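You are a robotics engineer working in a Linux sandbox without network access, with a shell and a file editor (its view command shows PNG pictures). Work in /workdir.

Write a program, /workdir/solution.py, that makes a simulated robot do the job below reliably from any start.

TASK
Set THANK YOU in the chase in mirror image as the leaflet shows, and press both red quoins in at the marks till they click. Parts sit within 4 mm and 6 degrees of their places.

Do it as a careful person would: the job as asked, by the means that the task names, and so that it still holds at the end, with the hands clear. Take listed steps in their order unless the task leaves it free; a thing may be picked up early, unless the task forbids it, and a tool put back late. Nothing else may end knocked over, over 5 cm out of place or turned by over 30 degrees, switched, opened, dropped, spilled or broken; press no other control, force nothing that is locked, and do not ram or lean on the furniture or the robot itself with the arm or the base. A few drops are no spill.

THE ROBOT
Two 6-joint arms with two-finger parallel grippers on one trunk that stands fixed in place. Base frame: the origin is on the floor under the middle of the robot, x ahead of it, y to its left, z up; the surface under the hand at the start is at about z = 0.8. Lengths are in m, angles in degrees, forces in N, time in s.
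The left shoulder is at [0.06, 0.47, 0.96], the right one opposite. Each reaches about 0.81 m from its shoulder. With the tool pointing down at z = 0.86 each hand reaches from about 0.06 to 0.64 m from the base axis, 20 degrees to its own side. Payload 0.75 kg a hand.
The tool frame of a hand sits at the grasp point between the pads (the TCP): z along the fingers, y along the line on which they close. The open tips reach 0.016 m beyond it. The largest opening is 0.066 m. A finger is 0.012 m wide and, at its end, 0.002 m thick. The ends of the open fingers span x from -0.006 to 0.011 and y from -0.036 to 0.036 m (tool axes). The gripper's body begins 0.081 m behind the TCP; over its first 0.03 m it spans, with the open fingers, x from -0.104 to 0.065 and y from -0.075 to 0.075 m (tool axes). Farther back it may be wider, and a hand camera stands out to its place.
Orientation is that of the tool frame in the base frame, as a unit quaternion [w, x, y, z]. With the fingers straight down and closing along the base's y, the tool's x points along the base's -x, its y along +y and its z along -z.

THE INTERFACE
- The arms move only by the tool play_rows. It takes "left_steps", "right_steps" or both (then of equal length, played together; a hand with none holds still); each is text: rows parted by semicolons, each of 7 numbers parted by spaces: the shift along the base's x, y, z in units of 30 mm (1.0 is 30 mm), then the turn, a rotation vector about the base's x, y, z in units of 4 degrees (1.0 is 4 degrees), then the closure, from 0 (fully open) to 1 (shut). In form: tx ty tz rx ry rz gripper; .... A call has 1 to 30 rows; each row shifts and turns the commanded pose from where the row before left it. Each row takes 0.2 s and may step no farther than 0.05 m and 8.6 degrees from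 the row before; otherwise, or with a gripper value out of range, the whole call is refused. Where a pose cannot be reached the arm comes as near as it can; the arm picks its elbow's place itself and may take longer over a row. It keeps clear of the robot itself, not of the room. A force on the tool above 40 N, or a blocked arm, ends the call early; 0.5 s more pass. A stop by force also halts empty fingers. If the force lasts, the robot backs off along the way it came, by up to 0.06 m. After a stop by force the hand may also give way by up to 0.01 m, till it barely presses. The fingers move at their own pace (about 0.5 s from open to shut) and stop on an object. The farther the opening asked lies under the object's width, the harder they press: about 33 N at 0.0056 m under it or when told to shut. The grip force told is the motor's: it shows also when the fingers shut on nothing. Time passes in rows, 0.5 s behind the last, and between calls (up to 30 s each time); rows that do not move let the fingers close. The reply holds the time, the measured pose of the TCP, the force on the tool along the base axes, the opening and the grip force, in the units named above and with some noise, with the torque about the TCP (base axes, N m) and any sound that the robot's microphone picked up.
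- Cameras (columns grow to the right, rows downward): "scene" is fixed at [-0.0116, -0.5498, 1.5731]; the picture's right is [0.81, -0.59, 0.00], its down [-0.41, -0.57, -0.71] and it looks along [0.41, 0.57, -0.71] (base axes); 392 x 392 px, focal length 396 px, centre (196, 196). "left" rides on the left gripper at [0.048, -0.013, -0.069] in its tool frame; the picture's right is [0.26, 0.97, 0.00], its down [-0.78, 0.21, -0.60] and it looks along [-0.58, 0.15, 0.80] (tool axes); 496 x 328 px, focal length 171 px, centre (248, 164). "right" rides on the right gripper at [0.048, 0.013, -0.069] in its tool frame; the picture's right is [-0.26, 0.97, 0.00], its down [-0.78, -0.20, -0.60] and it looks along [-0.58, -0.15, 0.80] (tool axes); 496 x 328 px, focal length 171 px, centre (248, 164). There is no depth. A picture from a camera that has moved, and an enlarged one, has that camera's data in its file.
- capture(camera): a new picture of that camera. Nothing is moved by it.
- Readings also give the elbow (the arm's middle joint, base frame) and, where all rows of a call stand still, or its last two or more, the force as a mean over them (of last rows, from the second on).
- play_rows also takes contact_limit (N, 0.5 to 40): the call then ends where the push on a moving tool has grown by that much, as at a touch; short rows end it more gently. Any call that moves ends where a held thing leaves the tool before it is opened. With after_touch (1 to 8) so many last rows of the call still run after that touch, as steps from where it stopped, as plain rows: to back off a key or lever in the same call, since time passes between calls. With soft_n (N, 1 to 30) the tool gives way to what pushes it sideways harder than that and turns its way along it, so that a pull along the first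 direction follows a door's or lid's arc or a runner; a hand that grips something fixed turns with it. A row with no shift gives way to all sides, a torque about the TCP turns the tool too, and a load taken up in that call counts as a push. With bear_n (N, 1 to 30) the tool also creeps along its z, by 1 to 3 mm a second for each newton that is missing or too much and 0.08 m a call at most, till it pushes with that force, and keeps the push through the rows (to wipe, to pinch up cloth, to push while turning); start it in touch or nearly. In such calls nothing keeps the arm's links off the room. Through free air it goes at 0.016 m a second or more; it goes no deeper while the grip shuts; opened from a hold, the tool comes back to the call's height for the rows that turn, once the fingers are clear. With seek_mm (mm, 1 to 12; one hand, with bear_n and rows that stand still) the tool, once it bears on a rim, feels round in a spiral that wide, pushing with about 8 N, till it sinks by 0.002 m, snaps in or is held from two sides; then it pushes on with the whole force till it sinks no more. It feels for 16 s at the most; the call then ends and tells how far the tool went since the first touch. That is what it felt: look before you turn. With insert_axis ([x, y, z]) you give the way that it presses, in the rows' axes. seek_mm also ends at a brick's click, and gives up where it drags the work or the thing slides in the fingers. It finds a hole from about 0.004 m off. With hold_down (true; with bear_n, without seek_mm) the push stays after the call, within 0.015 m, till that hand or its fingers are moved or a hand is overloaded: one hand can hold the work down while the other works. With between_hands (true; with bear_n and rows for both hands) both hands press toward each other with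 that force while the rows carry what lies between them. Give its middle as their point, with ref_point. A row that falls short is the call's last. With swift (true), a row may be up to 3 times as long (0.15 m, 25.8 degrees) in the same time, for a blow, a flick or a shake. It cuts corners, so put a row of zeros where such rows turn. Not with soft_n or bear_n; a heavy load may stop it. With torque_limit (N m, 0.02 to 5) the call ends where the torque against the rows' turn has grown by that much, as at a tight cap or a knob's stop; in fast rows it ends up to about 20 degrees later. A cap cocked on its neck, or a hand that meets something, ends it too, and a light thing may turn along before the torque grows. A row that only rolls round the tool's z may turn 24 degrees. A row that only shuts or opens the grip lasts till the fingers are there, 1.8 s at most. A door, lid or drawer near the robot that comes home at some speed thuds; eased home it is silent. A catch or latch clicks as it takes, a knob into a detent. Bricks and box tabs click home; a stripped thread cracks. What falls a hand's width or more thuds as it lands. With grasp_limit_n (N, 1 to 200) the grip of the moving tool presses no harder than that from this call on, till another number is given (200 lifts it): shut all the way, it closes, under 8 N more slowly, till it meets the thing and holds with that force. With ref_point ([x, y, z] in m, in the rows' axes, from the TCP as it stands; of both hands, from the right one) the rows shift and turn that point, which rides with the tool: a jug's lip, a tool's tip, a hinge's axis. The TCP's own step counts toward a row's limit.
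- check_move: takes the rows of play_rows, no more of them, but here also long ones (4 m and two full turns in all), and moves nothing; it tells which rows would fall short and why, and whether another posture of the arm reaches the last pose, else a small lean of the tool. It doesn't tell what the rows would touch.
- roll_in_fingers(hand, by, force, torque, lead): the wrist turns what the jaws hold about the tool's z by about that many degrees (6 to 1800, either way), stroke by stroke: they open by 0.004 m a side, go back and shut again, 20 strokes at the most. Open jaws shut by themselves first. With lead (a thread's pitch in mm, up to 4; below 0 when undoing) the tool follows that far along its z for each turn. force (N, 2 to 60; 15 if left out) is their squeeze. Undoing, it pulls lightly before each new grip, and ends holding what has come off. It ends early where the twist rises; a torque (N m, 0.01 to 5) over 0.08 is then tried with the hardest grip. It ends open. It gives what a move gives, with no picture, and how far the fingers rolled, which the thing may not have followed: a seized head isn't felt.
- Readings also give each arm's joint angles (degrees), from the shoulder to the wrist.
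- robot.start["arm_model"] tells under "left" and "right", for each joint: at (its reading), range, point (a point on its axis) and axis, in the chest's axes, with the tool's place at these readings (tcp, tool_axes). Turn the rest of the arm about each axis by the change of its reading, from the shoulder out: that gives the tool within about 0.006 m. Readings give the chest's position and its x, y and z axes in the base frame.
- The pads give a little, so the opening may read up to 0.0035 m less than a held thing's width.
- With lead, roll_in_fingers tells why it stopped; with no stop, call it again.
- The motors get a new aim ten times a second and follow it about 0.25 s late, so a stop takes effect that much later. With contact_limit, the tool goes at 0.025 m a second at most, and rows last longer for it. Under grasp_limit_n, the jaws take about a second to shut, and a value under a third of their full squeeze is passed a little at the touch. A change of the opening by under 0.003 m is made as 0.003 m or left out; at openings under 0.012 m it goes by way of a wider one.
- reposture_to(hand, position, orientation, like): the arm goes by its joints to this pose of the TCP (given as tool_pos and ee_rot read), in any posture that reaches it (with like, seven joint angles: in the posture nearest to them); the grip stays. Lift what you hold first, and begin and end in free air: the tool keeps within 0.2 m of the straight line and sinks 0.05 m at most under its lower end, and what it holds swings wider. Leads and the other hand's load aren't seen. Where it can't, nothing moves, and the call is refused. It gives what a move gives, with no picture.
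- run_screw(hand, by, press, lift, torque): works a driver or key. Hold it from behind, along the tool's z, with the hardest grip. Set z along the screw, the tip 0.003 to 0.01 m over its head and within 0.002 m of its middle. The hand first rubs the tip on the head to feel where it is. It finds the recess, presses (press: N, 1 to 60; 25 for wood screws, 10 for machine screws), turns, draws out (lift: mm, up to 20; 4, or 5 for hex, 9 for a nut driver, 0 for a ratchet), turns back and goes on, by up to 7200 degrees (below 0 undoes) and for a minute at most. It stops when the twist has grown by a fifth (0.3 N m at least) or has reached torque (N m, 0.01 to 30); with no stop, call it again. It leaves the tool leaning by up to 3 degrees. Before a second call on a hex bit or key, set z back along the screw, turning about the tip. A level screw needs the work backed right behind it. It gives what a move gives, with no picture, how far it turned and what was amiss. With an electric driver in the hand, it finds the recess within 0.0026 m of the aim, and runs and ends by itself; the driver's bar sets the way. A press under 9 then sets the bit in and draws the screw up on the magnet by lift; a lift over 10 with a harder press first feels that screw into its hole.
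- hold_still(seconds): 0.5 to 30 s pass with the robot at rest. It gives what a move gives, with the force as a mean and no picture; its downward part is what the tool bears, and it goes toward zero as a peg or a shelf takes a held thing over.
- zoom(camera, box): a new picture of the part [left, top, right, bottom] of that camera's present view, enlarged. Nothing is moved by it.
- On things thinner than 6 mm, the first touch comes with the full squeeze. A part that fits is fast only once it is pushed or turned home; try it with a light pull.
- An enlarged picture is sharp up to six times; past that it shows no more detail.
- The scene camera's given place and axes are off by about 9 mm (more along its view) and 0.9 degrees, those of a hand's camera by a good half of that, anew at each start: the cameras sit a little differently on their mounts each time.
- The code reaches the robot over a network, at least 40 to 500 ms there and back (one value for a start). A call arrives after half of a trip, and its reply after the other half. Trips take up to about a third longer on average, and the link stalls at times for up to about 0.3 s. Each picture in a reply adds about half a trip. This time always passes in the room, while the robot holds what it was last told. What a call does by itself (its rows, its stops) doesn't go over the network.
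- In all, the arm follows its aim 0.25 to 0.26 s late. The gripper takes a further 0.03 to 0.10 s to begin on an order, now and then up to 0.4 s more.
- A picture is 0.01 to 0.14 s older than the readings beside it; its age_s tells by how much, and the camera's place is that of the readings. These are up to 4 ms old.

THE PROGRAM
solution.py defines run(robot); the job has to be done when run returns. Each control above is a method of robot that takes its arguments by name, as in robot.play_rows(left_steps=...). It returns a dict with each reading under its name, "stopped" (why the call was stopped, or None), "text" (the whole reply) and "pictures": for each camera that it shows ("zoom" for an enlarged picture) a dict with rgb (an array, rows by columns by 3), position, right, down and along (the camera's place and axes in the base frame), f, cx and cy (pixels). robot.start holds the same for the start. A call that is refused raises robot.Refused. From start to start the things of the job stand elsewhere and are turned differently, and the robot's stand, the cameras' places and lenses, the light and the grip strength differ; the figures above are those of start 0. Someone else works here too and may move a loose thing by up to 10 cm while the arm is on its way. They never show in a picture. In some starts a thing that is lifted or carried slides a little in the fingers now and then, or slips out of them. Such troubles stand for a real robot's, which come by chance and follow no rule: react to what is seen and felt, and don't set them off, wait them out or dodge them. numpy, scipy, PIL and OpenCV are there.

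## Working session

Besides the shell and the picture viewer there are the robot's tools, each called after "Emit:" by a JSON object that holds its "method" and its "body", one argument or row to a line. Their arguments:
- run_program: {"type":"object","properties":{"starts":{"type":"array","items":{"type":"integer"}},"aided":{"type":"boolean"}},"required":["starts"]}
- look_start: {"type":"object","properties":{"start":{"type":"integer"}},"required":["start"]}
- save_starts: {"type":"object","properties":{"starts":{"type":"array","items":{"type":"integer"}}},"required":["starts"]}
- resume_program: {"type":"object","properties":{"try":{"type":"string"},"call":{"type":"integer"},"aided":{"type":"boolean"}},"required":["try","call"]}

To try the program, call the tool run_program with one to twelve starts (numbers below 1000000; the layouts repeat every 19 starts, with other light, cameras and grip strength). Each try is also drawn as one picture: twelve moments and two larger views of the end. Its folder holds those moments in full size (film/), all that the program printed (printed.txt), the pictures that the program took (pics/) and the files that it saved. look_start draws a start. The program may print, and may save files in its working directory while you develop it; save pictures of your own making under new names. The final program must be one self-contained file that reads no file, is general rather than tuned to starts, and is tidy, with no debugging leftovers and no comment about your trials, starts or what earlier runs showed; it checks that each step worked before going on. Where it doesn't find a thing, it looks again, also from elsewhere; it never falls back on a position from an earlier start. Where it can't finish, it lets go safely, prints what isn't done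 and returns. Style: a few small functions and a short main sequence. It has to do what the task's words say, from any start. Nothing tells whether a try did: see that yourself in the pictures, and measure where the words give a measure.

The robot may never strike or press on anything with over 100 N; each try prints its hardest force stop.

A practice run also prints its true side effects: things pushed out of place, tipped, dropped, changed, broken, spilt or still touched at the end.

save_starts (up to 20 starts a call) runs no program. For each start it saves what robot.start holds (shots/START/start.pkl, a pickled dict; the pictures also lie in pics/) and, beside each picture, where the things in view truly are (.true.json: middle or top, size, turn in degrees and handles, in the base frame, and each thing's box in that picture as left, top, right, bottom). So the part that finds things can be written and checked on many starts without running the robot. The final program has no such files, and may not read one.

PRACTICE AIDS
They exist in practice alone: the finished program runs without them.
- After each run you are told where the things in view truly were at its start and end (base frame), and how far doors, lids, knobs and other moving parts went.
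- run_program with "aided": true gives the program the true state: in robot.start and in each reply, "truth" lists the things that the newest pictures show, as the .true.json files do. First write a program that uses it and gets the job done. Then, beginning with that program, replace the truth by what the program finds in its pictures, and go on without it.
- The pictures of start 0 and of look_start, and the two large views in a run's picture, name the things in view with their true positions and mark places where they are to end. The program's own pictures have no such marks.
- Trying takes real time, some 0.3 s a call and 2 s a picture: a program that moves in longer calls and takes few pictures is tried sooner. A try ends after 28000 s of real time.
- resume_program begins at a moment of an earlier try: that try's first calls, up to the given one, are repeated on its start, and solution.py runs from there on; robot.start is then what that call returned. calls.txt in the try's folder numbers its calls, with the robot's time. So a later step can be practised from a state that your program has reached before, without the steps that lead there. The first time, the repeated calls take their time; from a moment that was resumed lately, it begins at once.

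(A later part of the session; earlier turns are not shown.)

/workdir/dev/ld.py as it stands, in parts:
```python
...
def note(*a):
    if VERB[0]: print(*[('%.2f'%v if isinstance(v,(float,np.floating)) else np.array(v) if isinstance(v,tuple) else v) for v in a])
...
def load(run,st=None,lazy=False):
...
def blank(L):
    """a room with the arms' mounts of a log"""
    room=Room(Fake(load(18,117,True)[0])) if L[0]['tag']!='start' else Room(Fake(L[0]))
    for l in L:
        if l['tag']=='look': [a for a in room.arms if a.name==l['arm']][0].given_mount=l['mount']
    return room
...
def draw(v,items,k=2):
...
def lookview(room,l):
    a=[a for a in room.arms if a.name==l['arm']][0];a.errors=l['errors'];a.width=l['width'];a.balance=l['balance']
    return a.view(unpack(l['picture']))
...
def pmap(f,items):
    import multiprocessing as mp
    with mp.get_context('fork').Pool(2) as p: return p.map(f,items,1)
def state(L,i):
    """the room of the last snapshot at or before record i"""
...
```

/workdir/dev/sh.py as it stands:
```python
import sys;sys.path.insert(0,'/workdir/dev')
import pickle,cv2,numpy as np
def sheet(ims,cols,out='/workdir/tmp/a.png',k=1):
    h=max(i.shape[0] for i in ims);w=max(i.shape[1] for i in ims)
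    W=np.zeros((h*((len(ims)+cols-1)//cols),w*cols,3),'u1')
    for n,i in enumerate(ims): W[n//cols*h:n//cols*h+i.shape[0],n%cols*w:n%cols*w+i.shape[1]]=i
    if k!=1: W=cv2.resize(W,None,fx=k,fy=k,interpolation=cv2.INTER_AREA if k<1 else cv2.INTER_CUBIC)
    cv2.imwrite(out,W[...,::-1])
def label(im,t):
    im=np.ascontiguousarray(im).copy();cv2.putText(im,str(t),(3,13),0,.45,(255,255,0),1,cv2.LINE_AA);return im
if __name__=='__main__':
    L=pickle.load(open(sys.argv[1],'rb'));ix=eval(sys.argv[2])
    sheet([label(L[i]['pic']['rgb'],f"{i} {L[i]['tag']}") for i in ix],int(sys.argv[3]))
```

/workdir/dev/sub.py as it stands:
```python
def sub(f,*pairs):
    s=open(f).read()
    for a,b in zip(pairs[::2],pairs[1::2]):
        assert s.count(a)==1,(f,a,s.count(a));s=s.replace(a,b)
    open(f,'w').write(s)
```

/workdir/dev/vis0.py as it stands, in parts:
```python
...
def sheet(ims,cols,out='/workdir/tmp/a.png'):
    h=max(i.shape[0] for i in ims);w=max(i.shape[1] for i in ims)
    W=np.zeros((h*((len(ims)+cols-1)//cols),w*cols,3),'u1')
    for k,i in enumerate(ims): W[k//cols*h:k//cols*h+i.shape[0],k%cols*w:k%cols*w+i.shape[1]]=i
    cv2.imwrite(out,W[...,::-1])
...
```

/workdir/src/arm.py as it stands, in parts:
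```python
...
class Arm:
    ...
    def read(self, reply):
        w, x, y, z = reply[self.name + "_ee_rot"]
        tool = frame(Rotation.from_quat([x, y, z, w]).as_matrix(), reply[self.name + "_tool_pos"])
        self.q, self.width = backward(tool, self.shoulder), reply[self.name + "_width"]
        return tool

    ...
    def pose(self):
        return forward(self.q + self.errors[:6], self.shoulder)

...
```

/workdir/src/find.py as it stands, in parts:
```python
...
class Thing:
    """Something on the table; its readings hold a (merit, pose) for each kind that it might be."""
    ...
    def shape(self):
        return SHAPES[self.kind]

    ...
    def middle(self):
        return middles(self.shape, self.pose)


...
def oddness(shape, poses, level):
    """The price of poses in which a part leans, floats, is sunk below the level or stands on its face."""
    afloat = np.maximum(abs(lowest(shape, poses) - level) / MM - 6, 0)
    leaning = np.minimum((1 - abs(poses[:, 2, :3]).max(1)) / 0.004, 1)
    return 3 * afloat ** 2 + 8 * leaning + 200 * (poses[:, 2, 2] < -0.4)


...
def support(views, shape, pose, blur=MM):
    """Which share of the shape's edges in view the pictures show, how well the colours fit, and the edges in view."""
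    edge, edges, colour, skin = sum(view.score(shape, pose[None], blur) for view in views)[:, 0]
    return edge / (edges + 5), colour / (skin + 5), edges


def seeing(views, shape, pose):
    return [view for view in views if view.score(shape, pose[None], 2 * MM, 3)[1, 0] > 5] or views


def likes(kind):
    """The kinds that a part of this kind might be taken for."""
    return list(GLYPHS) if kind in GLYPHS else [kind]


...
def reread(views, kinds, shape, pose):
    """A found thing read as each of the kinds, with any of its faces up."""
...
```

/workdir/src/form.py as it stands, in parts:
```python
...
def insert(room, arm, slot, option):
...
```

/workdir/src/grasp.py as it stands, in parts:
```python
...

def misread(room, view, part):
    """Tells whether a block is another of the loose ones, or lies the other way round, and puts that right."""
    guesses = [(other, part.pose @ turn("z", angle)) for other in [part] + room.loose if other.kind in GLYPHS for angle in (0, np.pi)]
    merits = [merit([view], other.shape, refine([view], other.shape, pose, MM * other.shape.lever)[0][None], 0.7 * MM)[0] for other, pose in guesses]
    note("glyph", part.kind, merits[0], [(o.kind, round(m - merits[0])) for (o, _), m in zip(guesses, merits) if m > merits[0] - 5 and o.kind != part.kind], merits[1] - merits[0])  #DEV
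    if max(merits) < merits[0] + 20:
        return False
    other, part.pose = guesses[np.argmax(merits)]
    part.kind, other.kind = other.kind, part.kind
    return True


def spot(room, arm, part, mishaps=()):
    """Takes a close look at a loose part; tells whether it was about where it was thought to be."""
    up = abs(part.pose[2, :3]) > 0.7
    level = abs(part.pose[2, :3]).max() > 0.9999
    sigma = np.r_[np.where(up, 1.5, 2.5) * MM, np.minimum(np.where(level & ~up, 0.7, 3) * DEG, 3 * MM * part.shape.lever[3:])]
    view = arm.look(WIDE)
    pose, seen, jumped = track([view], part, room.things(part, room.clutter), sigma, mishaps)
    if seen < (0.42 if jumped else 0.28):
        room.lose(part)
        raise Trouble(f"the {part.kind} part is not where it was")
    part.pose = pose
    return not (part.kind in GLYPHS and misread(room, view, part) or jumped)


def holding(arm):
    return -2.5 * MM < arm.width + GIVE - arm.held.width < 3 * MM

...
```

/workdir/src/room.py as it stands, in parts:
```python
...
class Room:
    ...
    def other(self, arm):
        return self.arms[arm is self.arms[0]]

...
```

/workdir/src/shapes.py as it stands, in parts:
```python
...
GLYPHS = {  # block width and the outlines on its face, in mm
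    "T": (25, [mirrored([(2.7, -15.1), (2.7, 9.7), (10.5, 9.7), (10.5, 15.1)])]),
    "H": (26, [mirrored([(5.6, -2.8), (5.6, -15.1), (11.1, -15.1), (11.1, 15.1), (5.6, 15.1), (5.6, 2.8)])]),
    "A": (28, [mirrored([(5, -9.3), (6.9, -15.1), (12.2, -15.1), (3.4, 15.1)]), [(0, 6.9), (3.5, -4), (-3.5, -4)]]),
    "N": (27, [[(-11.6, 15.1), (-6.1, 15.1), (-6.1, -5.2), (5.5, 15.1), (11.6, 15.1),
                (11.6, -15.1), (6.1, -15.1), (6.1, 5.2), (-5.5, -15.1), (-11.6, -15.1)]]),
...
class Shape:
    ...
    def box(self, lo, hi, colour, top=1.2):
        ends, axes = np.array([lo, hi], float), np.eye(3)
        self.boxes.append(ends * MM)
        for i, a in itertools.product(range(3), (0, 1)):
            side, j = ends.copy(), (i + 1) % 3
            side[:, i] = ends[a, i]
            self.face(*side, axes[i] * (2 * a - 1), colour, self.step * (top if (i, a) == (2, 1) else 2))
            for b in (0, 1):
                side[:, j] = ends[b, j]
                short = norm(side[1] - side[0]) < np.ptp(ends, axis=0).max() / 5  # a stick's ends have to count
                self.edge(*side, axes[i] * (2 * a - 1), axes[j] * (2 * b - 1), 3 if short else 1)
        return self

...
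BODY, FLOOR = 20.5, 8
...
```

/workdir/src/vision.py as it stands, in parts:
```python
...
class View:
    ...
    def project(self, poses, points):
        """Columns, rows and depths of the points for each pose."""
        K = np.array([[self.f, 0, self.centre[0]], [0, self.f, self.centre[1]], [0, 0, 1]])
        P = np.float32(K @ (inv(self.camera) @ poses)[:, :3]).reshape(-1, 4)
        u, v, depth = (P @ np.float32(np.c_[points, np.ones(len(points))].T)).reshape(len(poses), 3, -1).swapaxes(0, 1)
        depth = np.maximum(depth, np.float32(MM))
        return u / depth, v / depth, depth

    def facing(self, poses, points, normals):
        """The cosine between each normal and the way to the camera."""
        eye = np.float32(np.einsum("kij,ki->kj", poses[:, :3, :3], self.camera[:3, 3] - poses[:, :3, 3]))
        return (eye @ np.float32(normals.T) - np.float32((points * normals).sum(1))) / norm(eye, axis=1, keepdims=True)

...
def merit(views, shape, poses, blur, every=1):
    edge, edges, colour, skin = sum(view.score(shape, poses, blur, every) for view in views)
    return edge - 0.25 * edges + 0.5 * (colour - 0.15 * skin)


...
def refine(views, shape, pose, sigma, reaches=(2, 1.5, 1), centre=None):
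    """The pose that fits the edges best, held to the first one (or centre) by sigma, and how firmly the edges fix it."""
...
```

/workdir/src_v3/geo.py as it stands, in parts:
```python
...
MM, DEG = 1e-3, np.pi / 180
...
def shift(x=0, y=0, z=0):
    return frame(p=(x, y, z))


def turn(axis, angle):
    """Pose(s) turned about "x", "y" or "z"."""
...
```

View /workdir/tmp/a.png

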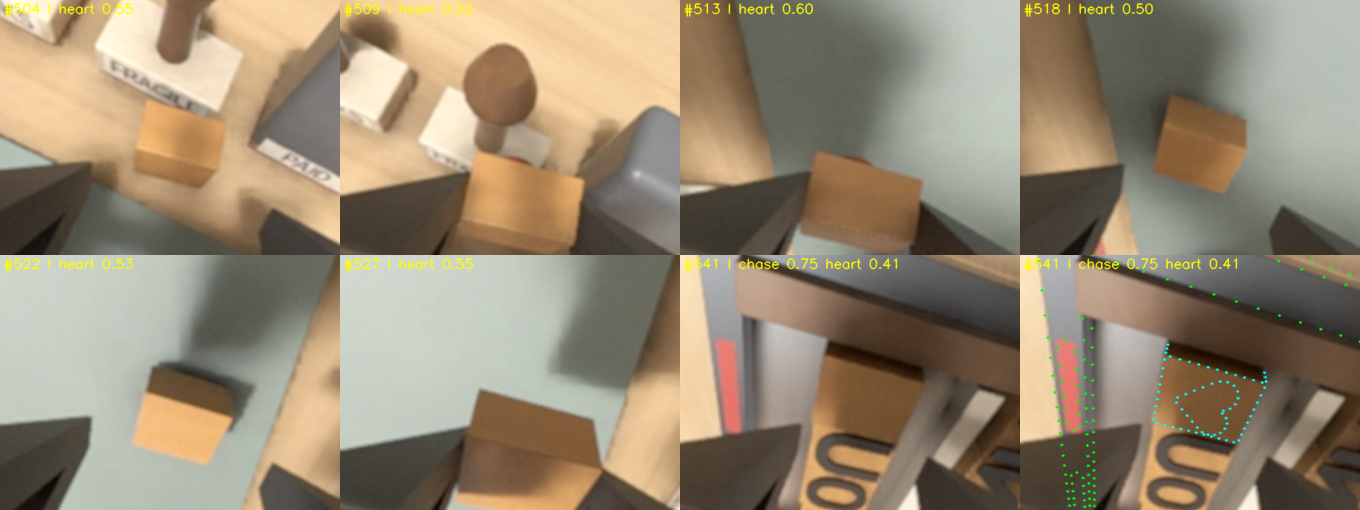

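```bash
cd /workdir && cat > tmp/t.py <<'EOF'
import sys;sys.path.insert(0,'dev')
from ld import *
L=load(31,148,True);room=state(L,500);part=[t for t in room.loose if t.kind=='heart'][0];print(part.pose)
vs=[lookview(room,l) for l in L[:70] if l['tag']=='look' and l['arm']=='left'];vs=seeing(vs,part.shape,part.pose);ims=[]
c=shift(z=BODY*MM/2)
for name,F in [('same',np.eye(4))]+[(a,c@turn(a,np.pi)@inv(c)) for a in 'xyz']:
    M=refine(vs,part.shape,part.pose@F,3*MM*part.shape.lever)[0];print(name,[round(merit([v],part.shape,M[None],MM)[0]) for v in vs],support(vs,part.shape,M))
for v in vs:
    u,w,_=v.project(part.pose[None],part.shape.middle[None]);u,w=int(u[0,0]),int(w[0,0]);k=2.2
    im=np.pad(draw(v,[(part.shape,part.pose)],k),((200,200),(200,200),(0,0)));ims.append(im[int(w*k)+100:int(w*k)+300,int(u*k)+100:int(u*k)+300].copy())
sheet(ims,6)
t=reread(vs,list(GLYPHS),part.shape,part.pose);print({k:round(m) for k,(m,_) in t.readings.items()},t.pose)
EOF
python3 tmp/t.py
```

```text
[[-0.00 -0.22 -0.98  0.57]
 [ 0.00  0.98 -0.22  0.18]
 [ 1.00 -0.00  0.00  0.81]
 [ 0.00  0.00  0.00  1.00]]
same [16, 16, 27, 30, 34, 37, 27] (np.float32(0.58032155), np.float32(0.5487046), np.float32(400.7353))
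x [19, 15, 25, 30, 34, 33, 27] (np.float32(0.6050257), np.float32(0.77748895), np.float32(361.55453))
y [19, 15, 25, 30, 34, 33, 27] (np.float32(0.601259), np.float32(0.79319435), np.float32(360.86517))
z [16, 11, 28, 30, 34, 36, 27] (np.float32(0.5742141), np.float32(0.5079628), np.float32(404.96832))
{'T': 199, 'H': 178, 'A': 177, 'N': 184, 'K': 179, 'Y': 201, 'O': 174, 'U': 181, 'heart': 189} [[ 0.00 -0.22 -0.98  0.57]
 [ 0.01  0.98 -0.22  0.18]
 [ 1.00 -0.01  0.00  0.81]
 [ 0.00  0.00  0.00  1.00]]
```

View /workdir/tmp/a.png

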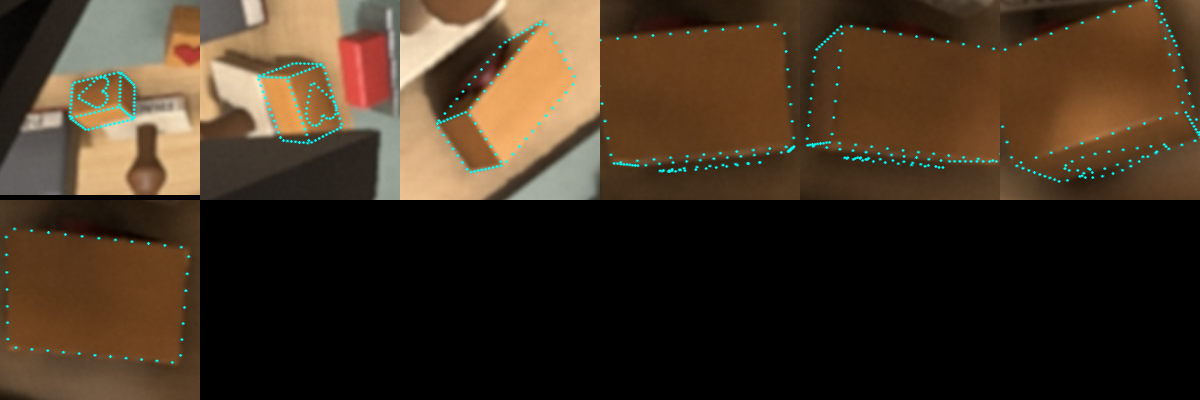

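```bash
cd /workdir && cat > tmp/e.py <<'EOF'
import sys;sys.path.insert(0,'dev')
from sub import sub
sub('src/shapes.py','(top if (i, a) == (2, 1) else 2)','(top if i == 2 else 2)')
sub('src/find.py','8 * leaning + 200 * (poses[:, 2, 2] < -0.4)','8 * leaning + 20 * (poses[:, 2, 2] < -0.4)')
sub('src/grasp.py',
'''def misread(room, view, part):
    """Tells whether a block is another of the loose ones, or lies the other way round, and puts that right."""
    guesses = [(other, part.pose @ turn("z", angle)) for other in [part] + room.loose if other.kind in GLYPHS for angle in (0, np.pi)]
    merits = [merit([view], other.shape, refine([view], other.shape, pose, MM * other.shape.lever)[0][None], 0.7 * MM)[0] for other, pose in guesses]
    note("glyph", part.kind, merits[0], [(o.kind, round(m - merits[0])) for (o, _), m in zip(guesses, merits) if m > merits[0] - 5 and o.kind != part.kind], merits[1] - merits[0])  #DEV
    if max(merits) < merits[0] + 20:
        return False
    other, part.pose = guesses[np.argmax(merits)]
    part.kind, other.kind = other.kind, part.kind
    return True
''','''def misreading(room, views, part):
    """Where the views show a part's face to be another loose block's, or to lie otherwise: that block and the pose; else None."""
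    if part.kind not in [*GLYPHS, "border"]:
        return None
    middle = shift(z=BODY * MM / 2)
    turns = middle @ np.array([np.eye(4), turn("y", np.pi), turn("z", np.pi), turn("x", np.pi)]) @ inv(middle)
    others = [other for other in room.loose if other.kind != part.kind and other.kind in likes(part.kind)]
    guesses = [(other, part.pose @ move) for other in [part] + others for move in turns]
    merits = [merit(views, other.shape, refine(views, other.shape, pose, MM * other.shape.lever)[0][None], 0.7 * MM)[0] for other, pose in guesses]
    note("glyph", part.kind, merits[0], np.round(np.array(merits[1:4]) - merits[0]), max(merits[4:] + [-99]) - merits[0], "MISREAD" * int(max(merits) > merits[0] + 10 * len(views)))  #DEV
    return guesses[np.argmax(merits)] if max(merits) > merits[0] + 10 * len(views) else None


def correct(part, other, pose):
    part.kind, other.kind, part.pose = other.kind, part.kind, pose
''',
'''    part.pose = pose
    return not (part.kind in GLYPHS and misread(room, view, part) or jumped)
''','''    part.pose = pose
    reading = misreading(room, [view], part)
    if reading:
        correct(part, *reading)
    return not (reading or jumped)
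''')
EOF
python3 tmp/e.py; cat > dev/t_gl.py <<'EOF'
from ld import *
import re,ld
def one(d):
    txt=open(d+'/notes.txt').read();L=load(d,None,True);room=blank(L);out=[];res=[]
    ld.note=lambda*a:res.append(a) if a[0]=='glyph' else 0
    S=[(int(m[1]),m[2]) for m in re.finditer(r'#(\d+) (glyph|placed|clasp border)',txt)]
    for n,w in S:
        i=n-1
        while L[i]['tag']!='track': i-=1
        t=L[i]
        if t['kind'] not in [*GLYPHS,'border']: continue
        j=i
        while L[j]['tag']!='look': j-=1
        v=lookview(room,L[j]);v.camera=t['cameras'][-1];room.loose=[Thing(k,np.eye(4)) for k in GLYPHS]
        part=Thing(t['kind'],t['pose']);misreading(room,[v],part);a=res[-1]
        face=v.facing(part.pose[None],np.array([[0,0,.02]]),np.array([[0,0,1.]]))[0,0]
        sym=t['kind'] in('H','N','O','border')
        out.append((d[5:],i,w[0],t['kind'],face,a[2],a[3][0],-99 if sym else a[3][1],a[4],a[3][1]))
    return out
R=sum(pmap(one,sorted(glob.glob('runs/0%s_start*'%sys.argv[1]))),[]);pickle.dump(R,open('tmp/gl.pkl','wb'))
for r in R:
    if max(r[6:10])>4 or r[4]>.45 and max(r[6:9])>-4: print(r[:4],*['%.1f'%x for x in r[4:]])
for w in 'gpc':
    A=np.array([r[4:] for r in R if r[2]==w]);print(w,len(A),'face',np.percentile(A[:,0],[0,5,50]),'back',np.percentile(A[A[:,0]>.45,2],[50,90,100]),'flip',np.percentile(A[A[:,0]>.45,3],[50,90,98]),'kind',np.percentile(A[A[:,0]>.45,4],[50,90,98]))
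EOF
time python3 dev/t_gl.py '3[01]'
```

```text
('030_start147', 530, 'g', 'Y') 0.3 22.2 -8.0 -1.0 9.0 -1.0
('030_start156', 296, 'p', 'K') 0.7 0.0 0.0 0.0 0.0 0.0
('031_start148', 450, 'p', 'Y') 0.8 17.7 -48.0 -30.0 2.2 -30.0
('031_start148', 505, 'g', 'heart') 0.4 31.5 19.0 2.0 18.8 2.0
('031_start148', 519, 'g', 'heart') 0.7 27.9 45.0 2.0 45.1 2.0
('031_start148', 523, 'g', 'heart') 0.7 23.8 40.0 -0.0 39.9 -0.0
('031_start148', 543, 'p', 'heart') 0.7 16.9 46.0 2.0 45.7 2.0
('031_start179', 500, 'g', 'U') 0.3 32.2 -9.0 10.0 8.2 10.0
('031_start179', 504, 'g', 'U') 0.8 10.0 -40.0 34.0 18.3 34.0
g 191 face [-0.41 -0.11  0.81] back [-46.00 -24.00  45.00] flip [-47.00 -24.00 -10.34] kind [-28.31 -15.93  -8.07]
p 143 face [ 0.62  0.70  0.83] back [-49.00 -32.20  46.00] flip [-54.00 -24.00  -9.04] kind [-25.91 -11.87  -5.87]
c 29 face [-0.16 -0.07  0.81] back [-48.00 -33.80 -24.00] flip [-99.00 -99.00 -99.00] kind [-195.64 -150.71 -145.86]
real	0m32.907s
user	0m58.919s
sys	0m2.100s
```

```bash
cd /workdir; ls; wc -l src/*.py; cat mk.sh; cat st.sh; cat nt.sh
```

```text
dev
mk.sh
mont.py
nt.sh
pics
runs
shots
show.py
solution.py
src
src_v1
src_v2
src_v3
st.sh
start0
tmp
   170 src/arm.py
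   135 src/calib.py
   217 src/find.py
   378 src/form.py
    55 src/geo.py
   255 src/grasp.py
    43 src/main.py
   160 src/room.py
   178 src/shapes.py
   130 src/survey.py
   172 src/vision.py
  1893 total
#!/bin/bash
# mk.sh main.py : dev build (src modules + dev/devlog.py + the given main) -> solution.py
cd /workdir; M="geo shapes vision find arm room calib survey grasp form"
(cat src/geo.py dev/devlog.py; for f in $M; do [ $f != geo ] && [ -f src/$f.py ] && cat src/$f.py; done; cat "$@") | grep -v '#DEVIMPORT' > solution.py; python3 -c "import solution"
#!/bin/bash
# st.sh run : troubles of every start of a run
for d in runs/$(printf %03d $1)_start*; do s=${d##*start}; echo "== $s ($((s%19))) $(tail -n 2 $d/printed.txt | cut -c1-150 | tr '\n' ' ')"; N=9999 W=${W:-90} ./nt.sh $1 $s 0 99999 "${2:-TROUBLE|HEARD.*stopped|Traceback|face [a-z]+ 0}|=====" | sed 's/HEARD (stopped in row [0-9]* //; s/the force on the tool passed its limit/LIMIT/; s/ (the readings.*//; s/TROUBLE the//; s/ part / /' | awk '/=====/{h=$3" "$4":";next}{if(h)printf "\n%s",h;h="";printf " %s;",$0}END{print ""}' | cut -c1-${C:-600}; done
#!/bin/bash
# nt.sh run start from to [regex] : notes between two record numbers
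awk -v a=$3 -v b=$4 '{n=substr($2,2)+0} n>=a&&n<=b' runs/$(printf %03d $1)_start$2/notes.txt | grep -E "${5:-.}" | grep -v travel | sed -E 's/^ *[0-9]+ //; s/ +/ /g; s/\[ /[/g' | cut -c1-${W:-120} | head -${N:-60}
```

```bash
cd /workdir; cat src/form.py
```

```text
from grasp import *  #DEVIMPORT


# ---------------------------------------------------------------- the form

LINES = [["border"], ["spacer"], [*"KNAHT"], ["spacer"], ["heart", *"UOY", "heart"], ["spacer"], ["border"], ["blue"]]
PARTS = 2 + sum(map(len, LINES)) + 2  # the side sticks, the lines from the far wall on, the quoins
INNER = np.array([80, 77.5]) * MM  # half the chase's inside
RELEASES = {"side": (0, -1), "spacer": (5, 8), "border": (8, 5), "blue": (15, 1.5)}  # lean and gap (mm) of a stick that is let go
# A part goes in short of its slot by one of the gaps (along the slot's y), leaning back by one of the rolls. The end toward
# one of the ways (angles from x) comes down first, by tilt, to the entry height. It is pressed on by play till it touches,
# and the part is levelled. With slide (the roll that suits it best), the part then pushes all before it home.
Slot = collections.namedtuple("Slot", "kind pose ways tilt entry play gaps rolls slide", defaults=([0, 10, -10, 20, -20], None))


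def flips(kind):
    """The turns that leave a part looking the same."""
    turns = [np.eye(4)] + [turn("z", np.pi)] * (kind not in GLYPHS or kind in "HNO")
    turns += [turn("x", np.pi) @ flip for flip in turns] * (kind in ("side", "spacer", "blue"))
    return shift(*SHAPES[kind].middle) @ np.array(turns) @ shift(*-SHAPES[kind].middle)


def staging(room, v, depth, before, behind):
    """How far short of v a line may be set down, so as to leave that much room before it and behind it."""
    rear = min([(inv(room.chase.pose) @ part.pose)[1, 3] - part.shape.size[1] / 2 for part in room.placed[2:]] + [INNER[1]])
    least, most = v + depth / 2 - rear + before * MM, v - depth / 2 + INNER[1] - behind * MM
    return np.arange(least, min(most, least + 0.04), 4 * MM) if least < most else [(least + most) / 2]


def block_slot(room, kinds, v, done):
    """The next slot in a row of blocks, which is filled from the end that is farthest from the left shoulder."""
    first = room.placed[-done] if done else None
    way = np.sign(first.home[0, 3] if first else room.chase.pose[:3, 0] @ (room.chase.pose[:3, 3] - room.arms[0].shoulder))
    widths = np.array([SHAPES[kind].size[0] for kind in kinds])
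    places = np.cumsum(widths) - widths / 2 - widths.sum() / 2 + way * MM
    slots = [Slot(kind, shift(u, v, FLOOR * MM), [(1 - way) * np.pi / 2], 0, 10 * MM, 0, []) for kind, u in zip(kinds, places)][::-int(way)]
    slots[-1] = slots[-1]._replace(tilt=15 * DEG, entry=16 * MM)
    if first:
        return slots[done]._replace(gaps=[first.gap])
    rows = [[slot._replace(gaps=[gap]) for slot in slots] for gap in staging(room, v, 34 * MM, 13, 24)]
    return min(rows, key=lambda row: sum(min(set_prices(room, room.arms[0], slot, all_grips(slot.kind))[0].min(), LIMIT) + 20 * slot.gaps[0] for slot in row))[0]


def loose_sides(room):
    """The ways in which a stick's first end may point: toward a side stick that isn't yet against its wall, else either."""
    plays = [(inv(part.pose) @ room.chase.pose @ part.home)[1, 3] for part in room.placed[:2]]
    return (0, np.pi) if max(plays) < MM else [np.pi * (1 - np.argmax(plays))]


def next_slot(room):
    """The slot that is to be filled next, in the leaflet's order."""
    done, v = len(room.placed) - 2, INNER[1]
    if done < 0:
        side = 2 * done + 3
        return Slot("side", shift(side * 73.5 * MM, 0, FLOOR * MM) @ turn("z", -side * np.pi / 2), (0, np.pi), 6 * DEG, 3 * MM, MM / 2, [7 * MM], [0, 10, 18], 0)
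    for line, kinds in enumerate(LINES):
        depth = SHAPES[kinds[0]].size[1]
        if done < len(kinds):
            v -= depth / 2
            if len(kinds) > 1:
                return block_slot(room, kinds, v, done)
            stick = Slot(kinds[0], shift(0, v, FLOOR * MM), loose_sides(room), 6 * DEG, 11 * MM, MM, [])
            if line < 2:
                return stick._replace(gaps=staging(room, v, depth, *[(6, 94), (11, 72)][line]))
            return stick._replace(gaps=staging(room, v, depth, 5, 8)[:2], rolls=[15], slide=15)
        done, v = done - len(kinds), v - depth
    return Slot("quoin", shift((2 * done - 1) * 34 * MM, -69 * MM, FLOOR * MM), [np.pi / 2], 0, 12 * MM, 2.25 * MM, [0], [0])


def tuck(slot, way, gap, roll, flip, setbacks=0):
    """The part's poses in the chase's axes: five on its way in; with a slide, two for that and two to let it go."""
    shape, facing = SHAPES[slot.kind], turn("z", way)
    half, entry, middle = abs(facing[:3, 0]) @ shape.size / 2, slot.entry / MM, -slot.play / MM
    start, push = -6.5 - min(setbacks, 3), 3 + 0.75 * min(setbacks, 3)
    last = middle if slot.kind == "quoin" else middle / 2
    steps = [(start, gap, entry + 24, 1, roll), (start, gap, entry, 1, roll), (push, gap, entry, 1, roll), (push, gap, entry / 2, 0.2, roll), (last, gap, -3, 0, roll)]
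    if slot.slide is not None:
        lean, spare = RELEASES[slot.kind] if slot.slide or not roll else (roll, 1.5)
        steps += [(middle, gap, 1.5, 0, roll), (middle, 0, 1.5, 0, roll), (middle, spare * MM, 1, 0, lean), (middle, spare * MM, -2, 0, lean)]
    return np.array([slot.pose @ shift(y=-short) @ facing @ shift(half + slot.play + x * MM, 0, z * MM) @ turn("y", share * slot.tilt)
                     @ shift(-half) @ inv(facing) @ seated(shape, turn("x", lean * DEG) @ flip, 0) for x, short, z, share, lean in steps])


# ---------------------------------------------------------------- choosing a way to the slot

def standoff(room, slot, poses, widths):
    """How far short of its slot a stick stays because the front finger meets the line ahead; poses are in the chase's axes."""
    points = apply(inv(slot.pose) @ poses, finger_points(widths - GIVE))
    low = points[..., 2] < (0 if slot.kind == "side" else room.placed[-1].shape.size[2] + MM)
    return ((points[..., 1] - SHAPES[slot.kind].size[1] / 2) * low).max(-1)


def set_prices(room, arm, slot, grips, slack=0):
    """The price of each grip with each way of setting the part, and these ways."""
    options = list(itertools.product(slot.ways, slot.gaps, slot.rolls, flips(slot.kind)))
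    paths = room.chase.pose @ np.array([tuck(slot, *option) for option in options])
    above, entered, down, end = (lifted(paths[:, i], rise * MM) @ grips.poses[:, None] for i, rise in [(0, 0), (2, 0), (4, 3), (-1, 3)])
    stages = [end, down, entered, above] + ([] if slot.slide is None else [paths[:, 6] @ grips.poses[:, None]])
    extras = [0.08 * abs(roll - (slot.slide or 0)) + 20 * (gap - min(slot.gaps)) for _, gap, roll, _ in options]
    prices = grips.prices[:, None] + effort(arm, *stages) + extras
    if slot.kind == "quoin":  # held by its ends, or aslant, it would tip over when pressed
        prices += 7 * (grips.widths[:, None] > 0.02) + 5 * (1 + end[..., 2, 2])
    things = [thing for thing in room.things() if thing not in room.loose or thing.kind != slot.kind]
    fixed = [thing for thing in things if thing not in room.placed[2:]]

    def risks(g, o):
        price = 0.5 * risk(entered[g, o], hand_points(grips.widths[g]), things)
        if slot.slide is None:
            return price + risk(end[g, o], hand_points(grips.widths[g] + PLAY), things)
        short = standoff(room, slot, paths[o, 6] @ grips.poses[g], grips.widths[g])
        return price + risk(end[g, o], hand_points(grips.widths[g] + PLAY), fixed) + 0.3 * (short / MM - 3).clip(0)

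    return vetted(prices, risks, slack), options


def direct_plan(room, arm, slot, grips):
    if not len(grips.poses):
        return Plan()
    prices, options = set_prices(room, arm, slot, grips)
    g, o = least(prices)
    return Plan(prices[g, o], g, functools.partial(insert, room, arm, slot, options[o]))


def resting_plan(room, arm, part, slot, grips):
    best = Plan()
    for plan, place in itertools.islice(rest_plans(room, arm, part, grips, np.eye(4)), 6):
        if plan.price + 2 < best.price - 1.5:
            pose, part.pose = part.pose, place
            onward = min(direct_plan(room, hand, slot, picks(room, hand, part, slack=1)[0]).price for hand in room.arms)
            best, part.pose = min(best, plan._replace(price=plan.price + min(onward, 8) + 2), key=lambda plan: plan.price), pose
    return best


def turning_plan(room, arm, part, slot, grips):
    """A way to lay the part on its side, from where it can be stood up."""
    sides = [turn("y", np.pi / 2) @ turn("z", angle * DEG) for angle in ((0, 90, 180, 270) if part.kind in GLYPHS else (90, 270))]
    plans = [plan for side in sides for plan, _ in itertools.islice(rest_plans(room, arm, part, grips, side), 1)]
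    plan = min(plans + [Plan()], key=lambda plan: plan.price)
    onward = min(direct_plan(room, hand, slot, all_grips(part.kind)).price for hand in room.arms)
    return plan._replace(price=plan.price + 7 + onward + room.detours)


def passing_plan(room, arm, part, slot, grips):
    takes = all_grips(part.kind)
    takes = affordable(takes._replace(prices=set_prices(room, room.other(arm), slot, takes, 2)[0].min(1)))
    plan = pass_plan(room, arm, part, grips, takes) if len(takes.poses) else Plan()
    return plan._replace(price=plan.price + 2.5)


def best_plan(room, slot, choices):
    """Of (arm, part, grips) choices the one that leads best to the slot, with its plan."""
    plans, toll = [direct_plan(room, arm, slot, grips) for arm, _, grips in choices], max(room.detours - 1, 0)
    for i in np.argsort([grips.prices.min() for *_, grips in choices])[:3]:
        arm, part, grips = choices[i]
        for planner, extra in [(resting_plan, 4), (passing_plan, 4 if part.shape.stick else np.inf), (turning_plan, 9)]:
            if min(plan.price for plan in plans) > grips.prices.min() + extra + toll:
                plan = planner(room, arm, part, slot, grips)
                plans[i] = min(plans[i], plan._replace(price=plan.price + toll), key=lambda plan: plan.price)
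    i = np.argmin([plan.price for plan in plans] + [2 * LIMIT + toll])
    if i == len(plans):
        for part in [part for part in room.things() if part.kind == slot.kind and part in room.loose]:
            room.lose(part)
        raise Trouble(f"there is no way to bring a {slot.kind} part to its place")
    note("plan", slot.kind, choices[i][0].name, plans[i].step.func.__name__, [plan.price for plan in plans])  #DEV
    return i, plans[i]


# ---------------------------------------------------------------- setting a part

def track_chase(room, view, others):
    return track([view], Thing("chase", flat(room.chase.pose)), others, np.r_[3 * MM, 3 * MM, 2 * MM, 0.6 * DEG, 0.6 * DEG, 1.2 * DEG])


def side_view(room, arm, others):
    """The other hand's view of what this one holds, lined up with this one's by the chase."""
    view = room.other(arm).look()
    for box in SHAPES["hand"].boxes:
        view.mask(apply(inv(view.camera) @ arm.pose, corners(*box)))
    pose, seen, jumped = track_chase(room, view, others)
    if seen > 0.33 and not jumped:
        view.camera = room.chase.pose @ inv(pose) @ view.camera
    return view


def watch_chase(room, arm):
    """Takes a look that fixes the chase, and what the hand holds, as seen from here."""
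    view, others = arm.look(WIDE), room.things(room.chase, room.clutter)
    held = [Thing(arm.held.part.kind, arm.pose @ inv(arm.held.grip))] if arm.held else []
    pose, seen, jumped = track_chase(room, view, others + held)
    if seen < 0.33 or jumped:
        room.astray = True
        raise Trouble("the chase is not where it was")
    room.move_chase(pose)
    if held:
        feel(arm, [view, side_view(room, arm, others + held)] if room.other(arm) in room.busy else [view], others + [room.chase])
    return view


def misfit(room, part, goal):
    """How far each corner of the part is from where it would be at the goal, in the chase's axes."""
    return apply(inv(room.chase.pose) @ part.pose, part.shape.hull) - apply(goal, part.shape.hull)


def carry(room, arm, *poses):
    """Takes the held part slowly through poses in the chase's axes; it may touch on the way."""
    go(arm, *room.chase.pose @ np.array(poses) @ arm.held.grip, pace=0.007, touch=True)


def slide(room, arm, slot, path):
    """Pushes the held stick home with all that lies before it, and sets it down with room for the fingers."""
    ahead, part = slot.pose[:3, 1], arm.held.part
    short = standoff(room, slot, path[6] @ arm.held.grip, arm.held.width)
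    for overshoot in (4.5, 8, 12):
        carry(room, arm, *path[5:6][:overshoot < 5], frame(p=(overshoot * MM - short) * ahead) @ path[6])
        watch_chase(room, arm)
        shorts = -misfit(room, part, path[6]) @ ahead
        note("slid", shorts.min() / MM, shorts.max() / MM, short / MM)  #DEV
        if shorts.mean() < max(short + 2.5 * MM, 4 * MM):
            break
    else:
        carry(room, arm, path[5], path[2], path[0])
        raise Trouble(f"the {part.kind} part can't be pushed home")
    carry(room, arm, *path[7:])
    for other in room.placed[2:]:
        other.pose = room.chase.pose @ other.home


def lock(room, arm, seat):
    """Sets the held quoin on its seat and presses it till it snaps; where it doesn't, tries beside the seat."""
    part, lead = arm.held.part, np.zeros(3)
    for attempt, (u, v) in enumerate([(0, 0), (0, 0), (0, -1), (1, 0), (-1, 0), (0, 1)]):
        goal = shift(u * MM, v * MM) @ seat
        for tolerance in np.array([0, 1.3, 1.6, 2, 2.5, 3])[attempt == 0:] * MM:
            off = misfit(room, part, goal)
            note("lock", off.mean(0) / MM, np.ptp(off, axis=0) / MM)  #DEV
            if arm.snapped or norm(off.mean(0)[:2]) < tolerance:
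                break
            lead = np.clip(lead - 0.4 * off.mean(0) * (1, 1, 0), -2 * MM, 2 * MM)
            carry(room, arm, frame(p=lead + (0, 0, 6 * MM)) @ goal, frame(p=lead - (0, 0, MM)) @ goal)
            watch_chase(room, arm)
        if misfit(room, part, goal)[:, 2].max() > 6 * MM or not arm.bear(part.middle, (12, 22, 29, 35, 45)[:4 + (attempt > 1)]) or arm.snapped:
            break
        watch_chase(room, arm)
    if not arm.snapped:
        carry(room, arm, lifted(seat, 0.015), lifted(seat, 0.04))
        put_aside(room, arm)
        raise Trouble("the quoin does not snap")


def insert(room, arm, slot, option):
    part, planned, path = arm.held.part, arm.held.grip, tuck(slot, *option, len(arm.setbacks))
    room.travel(arm, room.chase.pose @ path[0] @ planned)
    if part.kind not in GLYPHS:
        room.face(room.other(arm), apply(room.chase.pose @ path[1], part.shape.hull * 1.3), distance=0.26, beside=arm.pose)
    watch_chase(room, arm)
    if (abs(untwist(inv(planned @ PAD) @ arm.held.grip @ PAD)) > np.repeat([6 * MM, 7 * DEG], 3)).any():
        return  # the part sits otherwise in the fingers than the plan assumed
    arm.snapped = False
    carry(room, arm, path[0] @ frame(p=0.006 * arm.held.grip[:3, 2]), *path[1:5])
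    watch_chase(room, arm)
    rises = misfit(room, part, path[4])[:, 2] - 3 * MM
    note("inserted", part.kind, option[:3], "rise", rises.min() / MM, rises.max() / MM, (untwist(inv(room.chase.pose @ path[4]) @ part.pose) / np.repeat([MM, DEG], 3)).round(1))  #DEV
    if rises.max() > (6.5 if slot.kind in ("side", "quoin") else 8) * MM:
        carry(room, arm, lifted(inv(room.chase.pose) @ part.pose, 0.02), path[0])
        raise Trouble(f"the {part.kind} part did not go in")
    if slot.slide is not None:
        slide(room, arm, slot, path)
    if slot.kind == "quoin":
        lock(room, arm, lifted(path[4], 3 * MM))
    let_go(arm, PLAY, np.array([0, 0, 0.04]))
    part.home, part.gap = slot.pose, option[1] if slot.slide is None else max(RELEASES[slot.kind][1], 0) * MM
    part.pose = room.chase.pose @ slot.pose @ shift(y=-part.gap)
    room.loose.remove(part)
    room.placed.append(part)
    room.unchecked = slot.kind != "quoin" and arm


def overview(room, arm, points, count, views=()):
    """Adds looks at points in the chase from new sides; their cameras are kept in the chase's axes."""
    views = list(views)
    for _ in range(count):
        room.face(arm, points, in_room(room, views), 0.13)
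        views.append(chase_view(room, arm))
    return views


def chase_view(room, arm):
    view = watch_chase(room, arm)
    view.camera = inv(room.chase.pose) @ view.camera
    return view


def in_room(room, views):
    """Copies of views that are kept in the chase's axes, with their cameras in the base frame."""
    views = [copy.copy(view) for view in views]
    for view in views:
        view.camera = room.chase.pose @ view.camera
    return views


def examine(room, views, part):
    """Where the views show a part in the chase, and whether that is not how it was set."""
    shape, half = part.shape, part.shape.size[0] / 2
    lifts = [shift(way * half) @ turn("y", way * np.arctan(rise * MM / half / 2)) @ shift(-way * half) for way in (-1, 1) for rise in (10, 18)]
    sigma = np.r_[1.5 * MM, 2 * MM, 0.5 * MM, 1.2 * DEG, 0.4 * MM * shape.lever[4], 1.2 * MM * shape.lever[5]]
    pose, seen, jumped = track(in_room(room, views), part, room.things(part, room.clutter), sigma, lifts + topplings(shape, (20, 45, 90)))
    errors = abs(apply(inv(part.pose) @ pose, shape.hull) - shape.hull).max(0)
    note("placed", part.kind, (untwist(inv(part.pose) @ pose) / np.repeat([MM, DEG], 3)).round(1), seen, "JUMPED" * int(jumped))  #DEV
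    return pose, seen, seen < 0.3 or (errors > np.array([8, 12, 4.5]) * MM).any()


def inspect(room, arm):
    """Checks that the part set last stands as it was meant to; else it counts as loose again."""
    part = room.placed[-1]
    views = [chase_view(room, arm)] if part.kind in GLYPHS else overview(room, arm, apply(part.pose, part.shape.hull), 2)
    pose, seen, amiss = examine(room, views, part)
    if amiss:
        pose, seen, amiss = examine(room, overview(room, arm, apply(part.pose, part.shape.hull), 2, views), part)
    part.pose, room.unchecked = pose, None
    if amiss:
        room.loose.append(room.placed.pop())
        if seen < 0.35:
            room.lose(part)
        raise Trouble(f"the {part.kind} part does not stand as it should")


def advance(room, slot):
    """Does the next step that brings a part to the slot."""
    for arm in room.arms:
        if arm.held:
            part, grip, width = arm.held[:3]
            return best_plan(room, slot, [(arm, part, Grips(grip[None], np.array([width]), np.zeros(1)))])[1].step()
    parts = [part for part in room.loose if part.kind == slot.kind]
    parts = [part for part in parts if abs(apply(inv(room.chase.pose), part.middle[None])).max() < 0.095] or parts  # first what lies in the chase
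    choices = [(arm, part, *picks(room, arm, part)) for part in parts for arm in room.arms]
    choices = [choice for choice in choices if choice[3]]
    i, plan = best_plan(room, slot, [choice[:3] for choice in choices])
    take(room, *choices[i][:2], *choices[i][3][plan.grip])


def recover(room):
    """Notes where the hands had trouble and what they have dropped, and lifts them out of the work."""
    for arm in room.busy:
        arm.setbacks.append(arm.pose)
        if arm.held:
            arm.grip(0)
        if arm.held and not holding(arm):
            arm.held.part.pose = arm.pose @ inv(arm.held.grip)
            room.lose(arm.held.part)
            arm.held, room.astray = None, True
            arm.grip(arm.width + 2 * PLAY)
        if arm.pose[2, 3] < 0.86:
            arm.move(lifted(arm.pose, 0.02), arm.raised(arm.pose, 0.89), pace=0.015, touch=True)


def set_next(room):
    """Brings the next part to its slot, by way of a mat or of the other hand where it has to be turned."""
    count, slot = len(room.placed), next_slot(room)
    note("=====", slot.kind, count)  #DEV
    room.detours = 0
    for arm in room.arms:
        arm.setbacks = []
    for _ in range(30):
        try:
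            if room.astray:
                follow_chase(room, max(room.arms, key=lambda arm: (bool(arm.held), arm in room.busy)))
            while room.lost:
                search(room, room.lost[0])
            if len(room.placed) == count:
                advance(room, slot)
            if room.unchecked:
                inspect(room, room.unchecked)
            if len(room.placed) > count:
                return
        except Trouble as trouble:
            note("TROUBLE", trouble)  #DEV
            recover(room)
    raise Failure(f"no {slot.kind} part got to its place")
```

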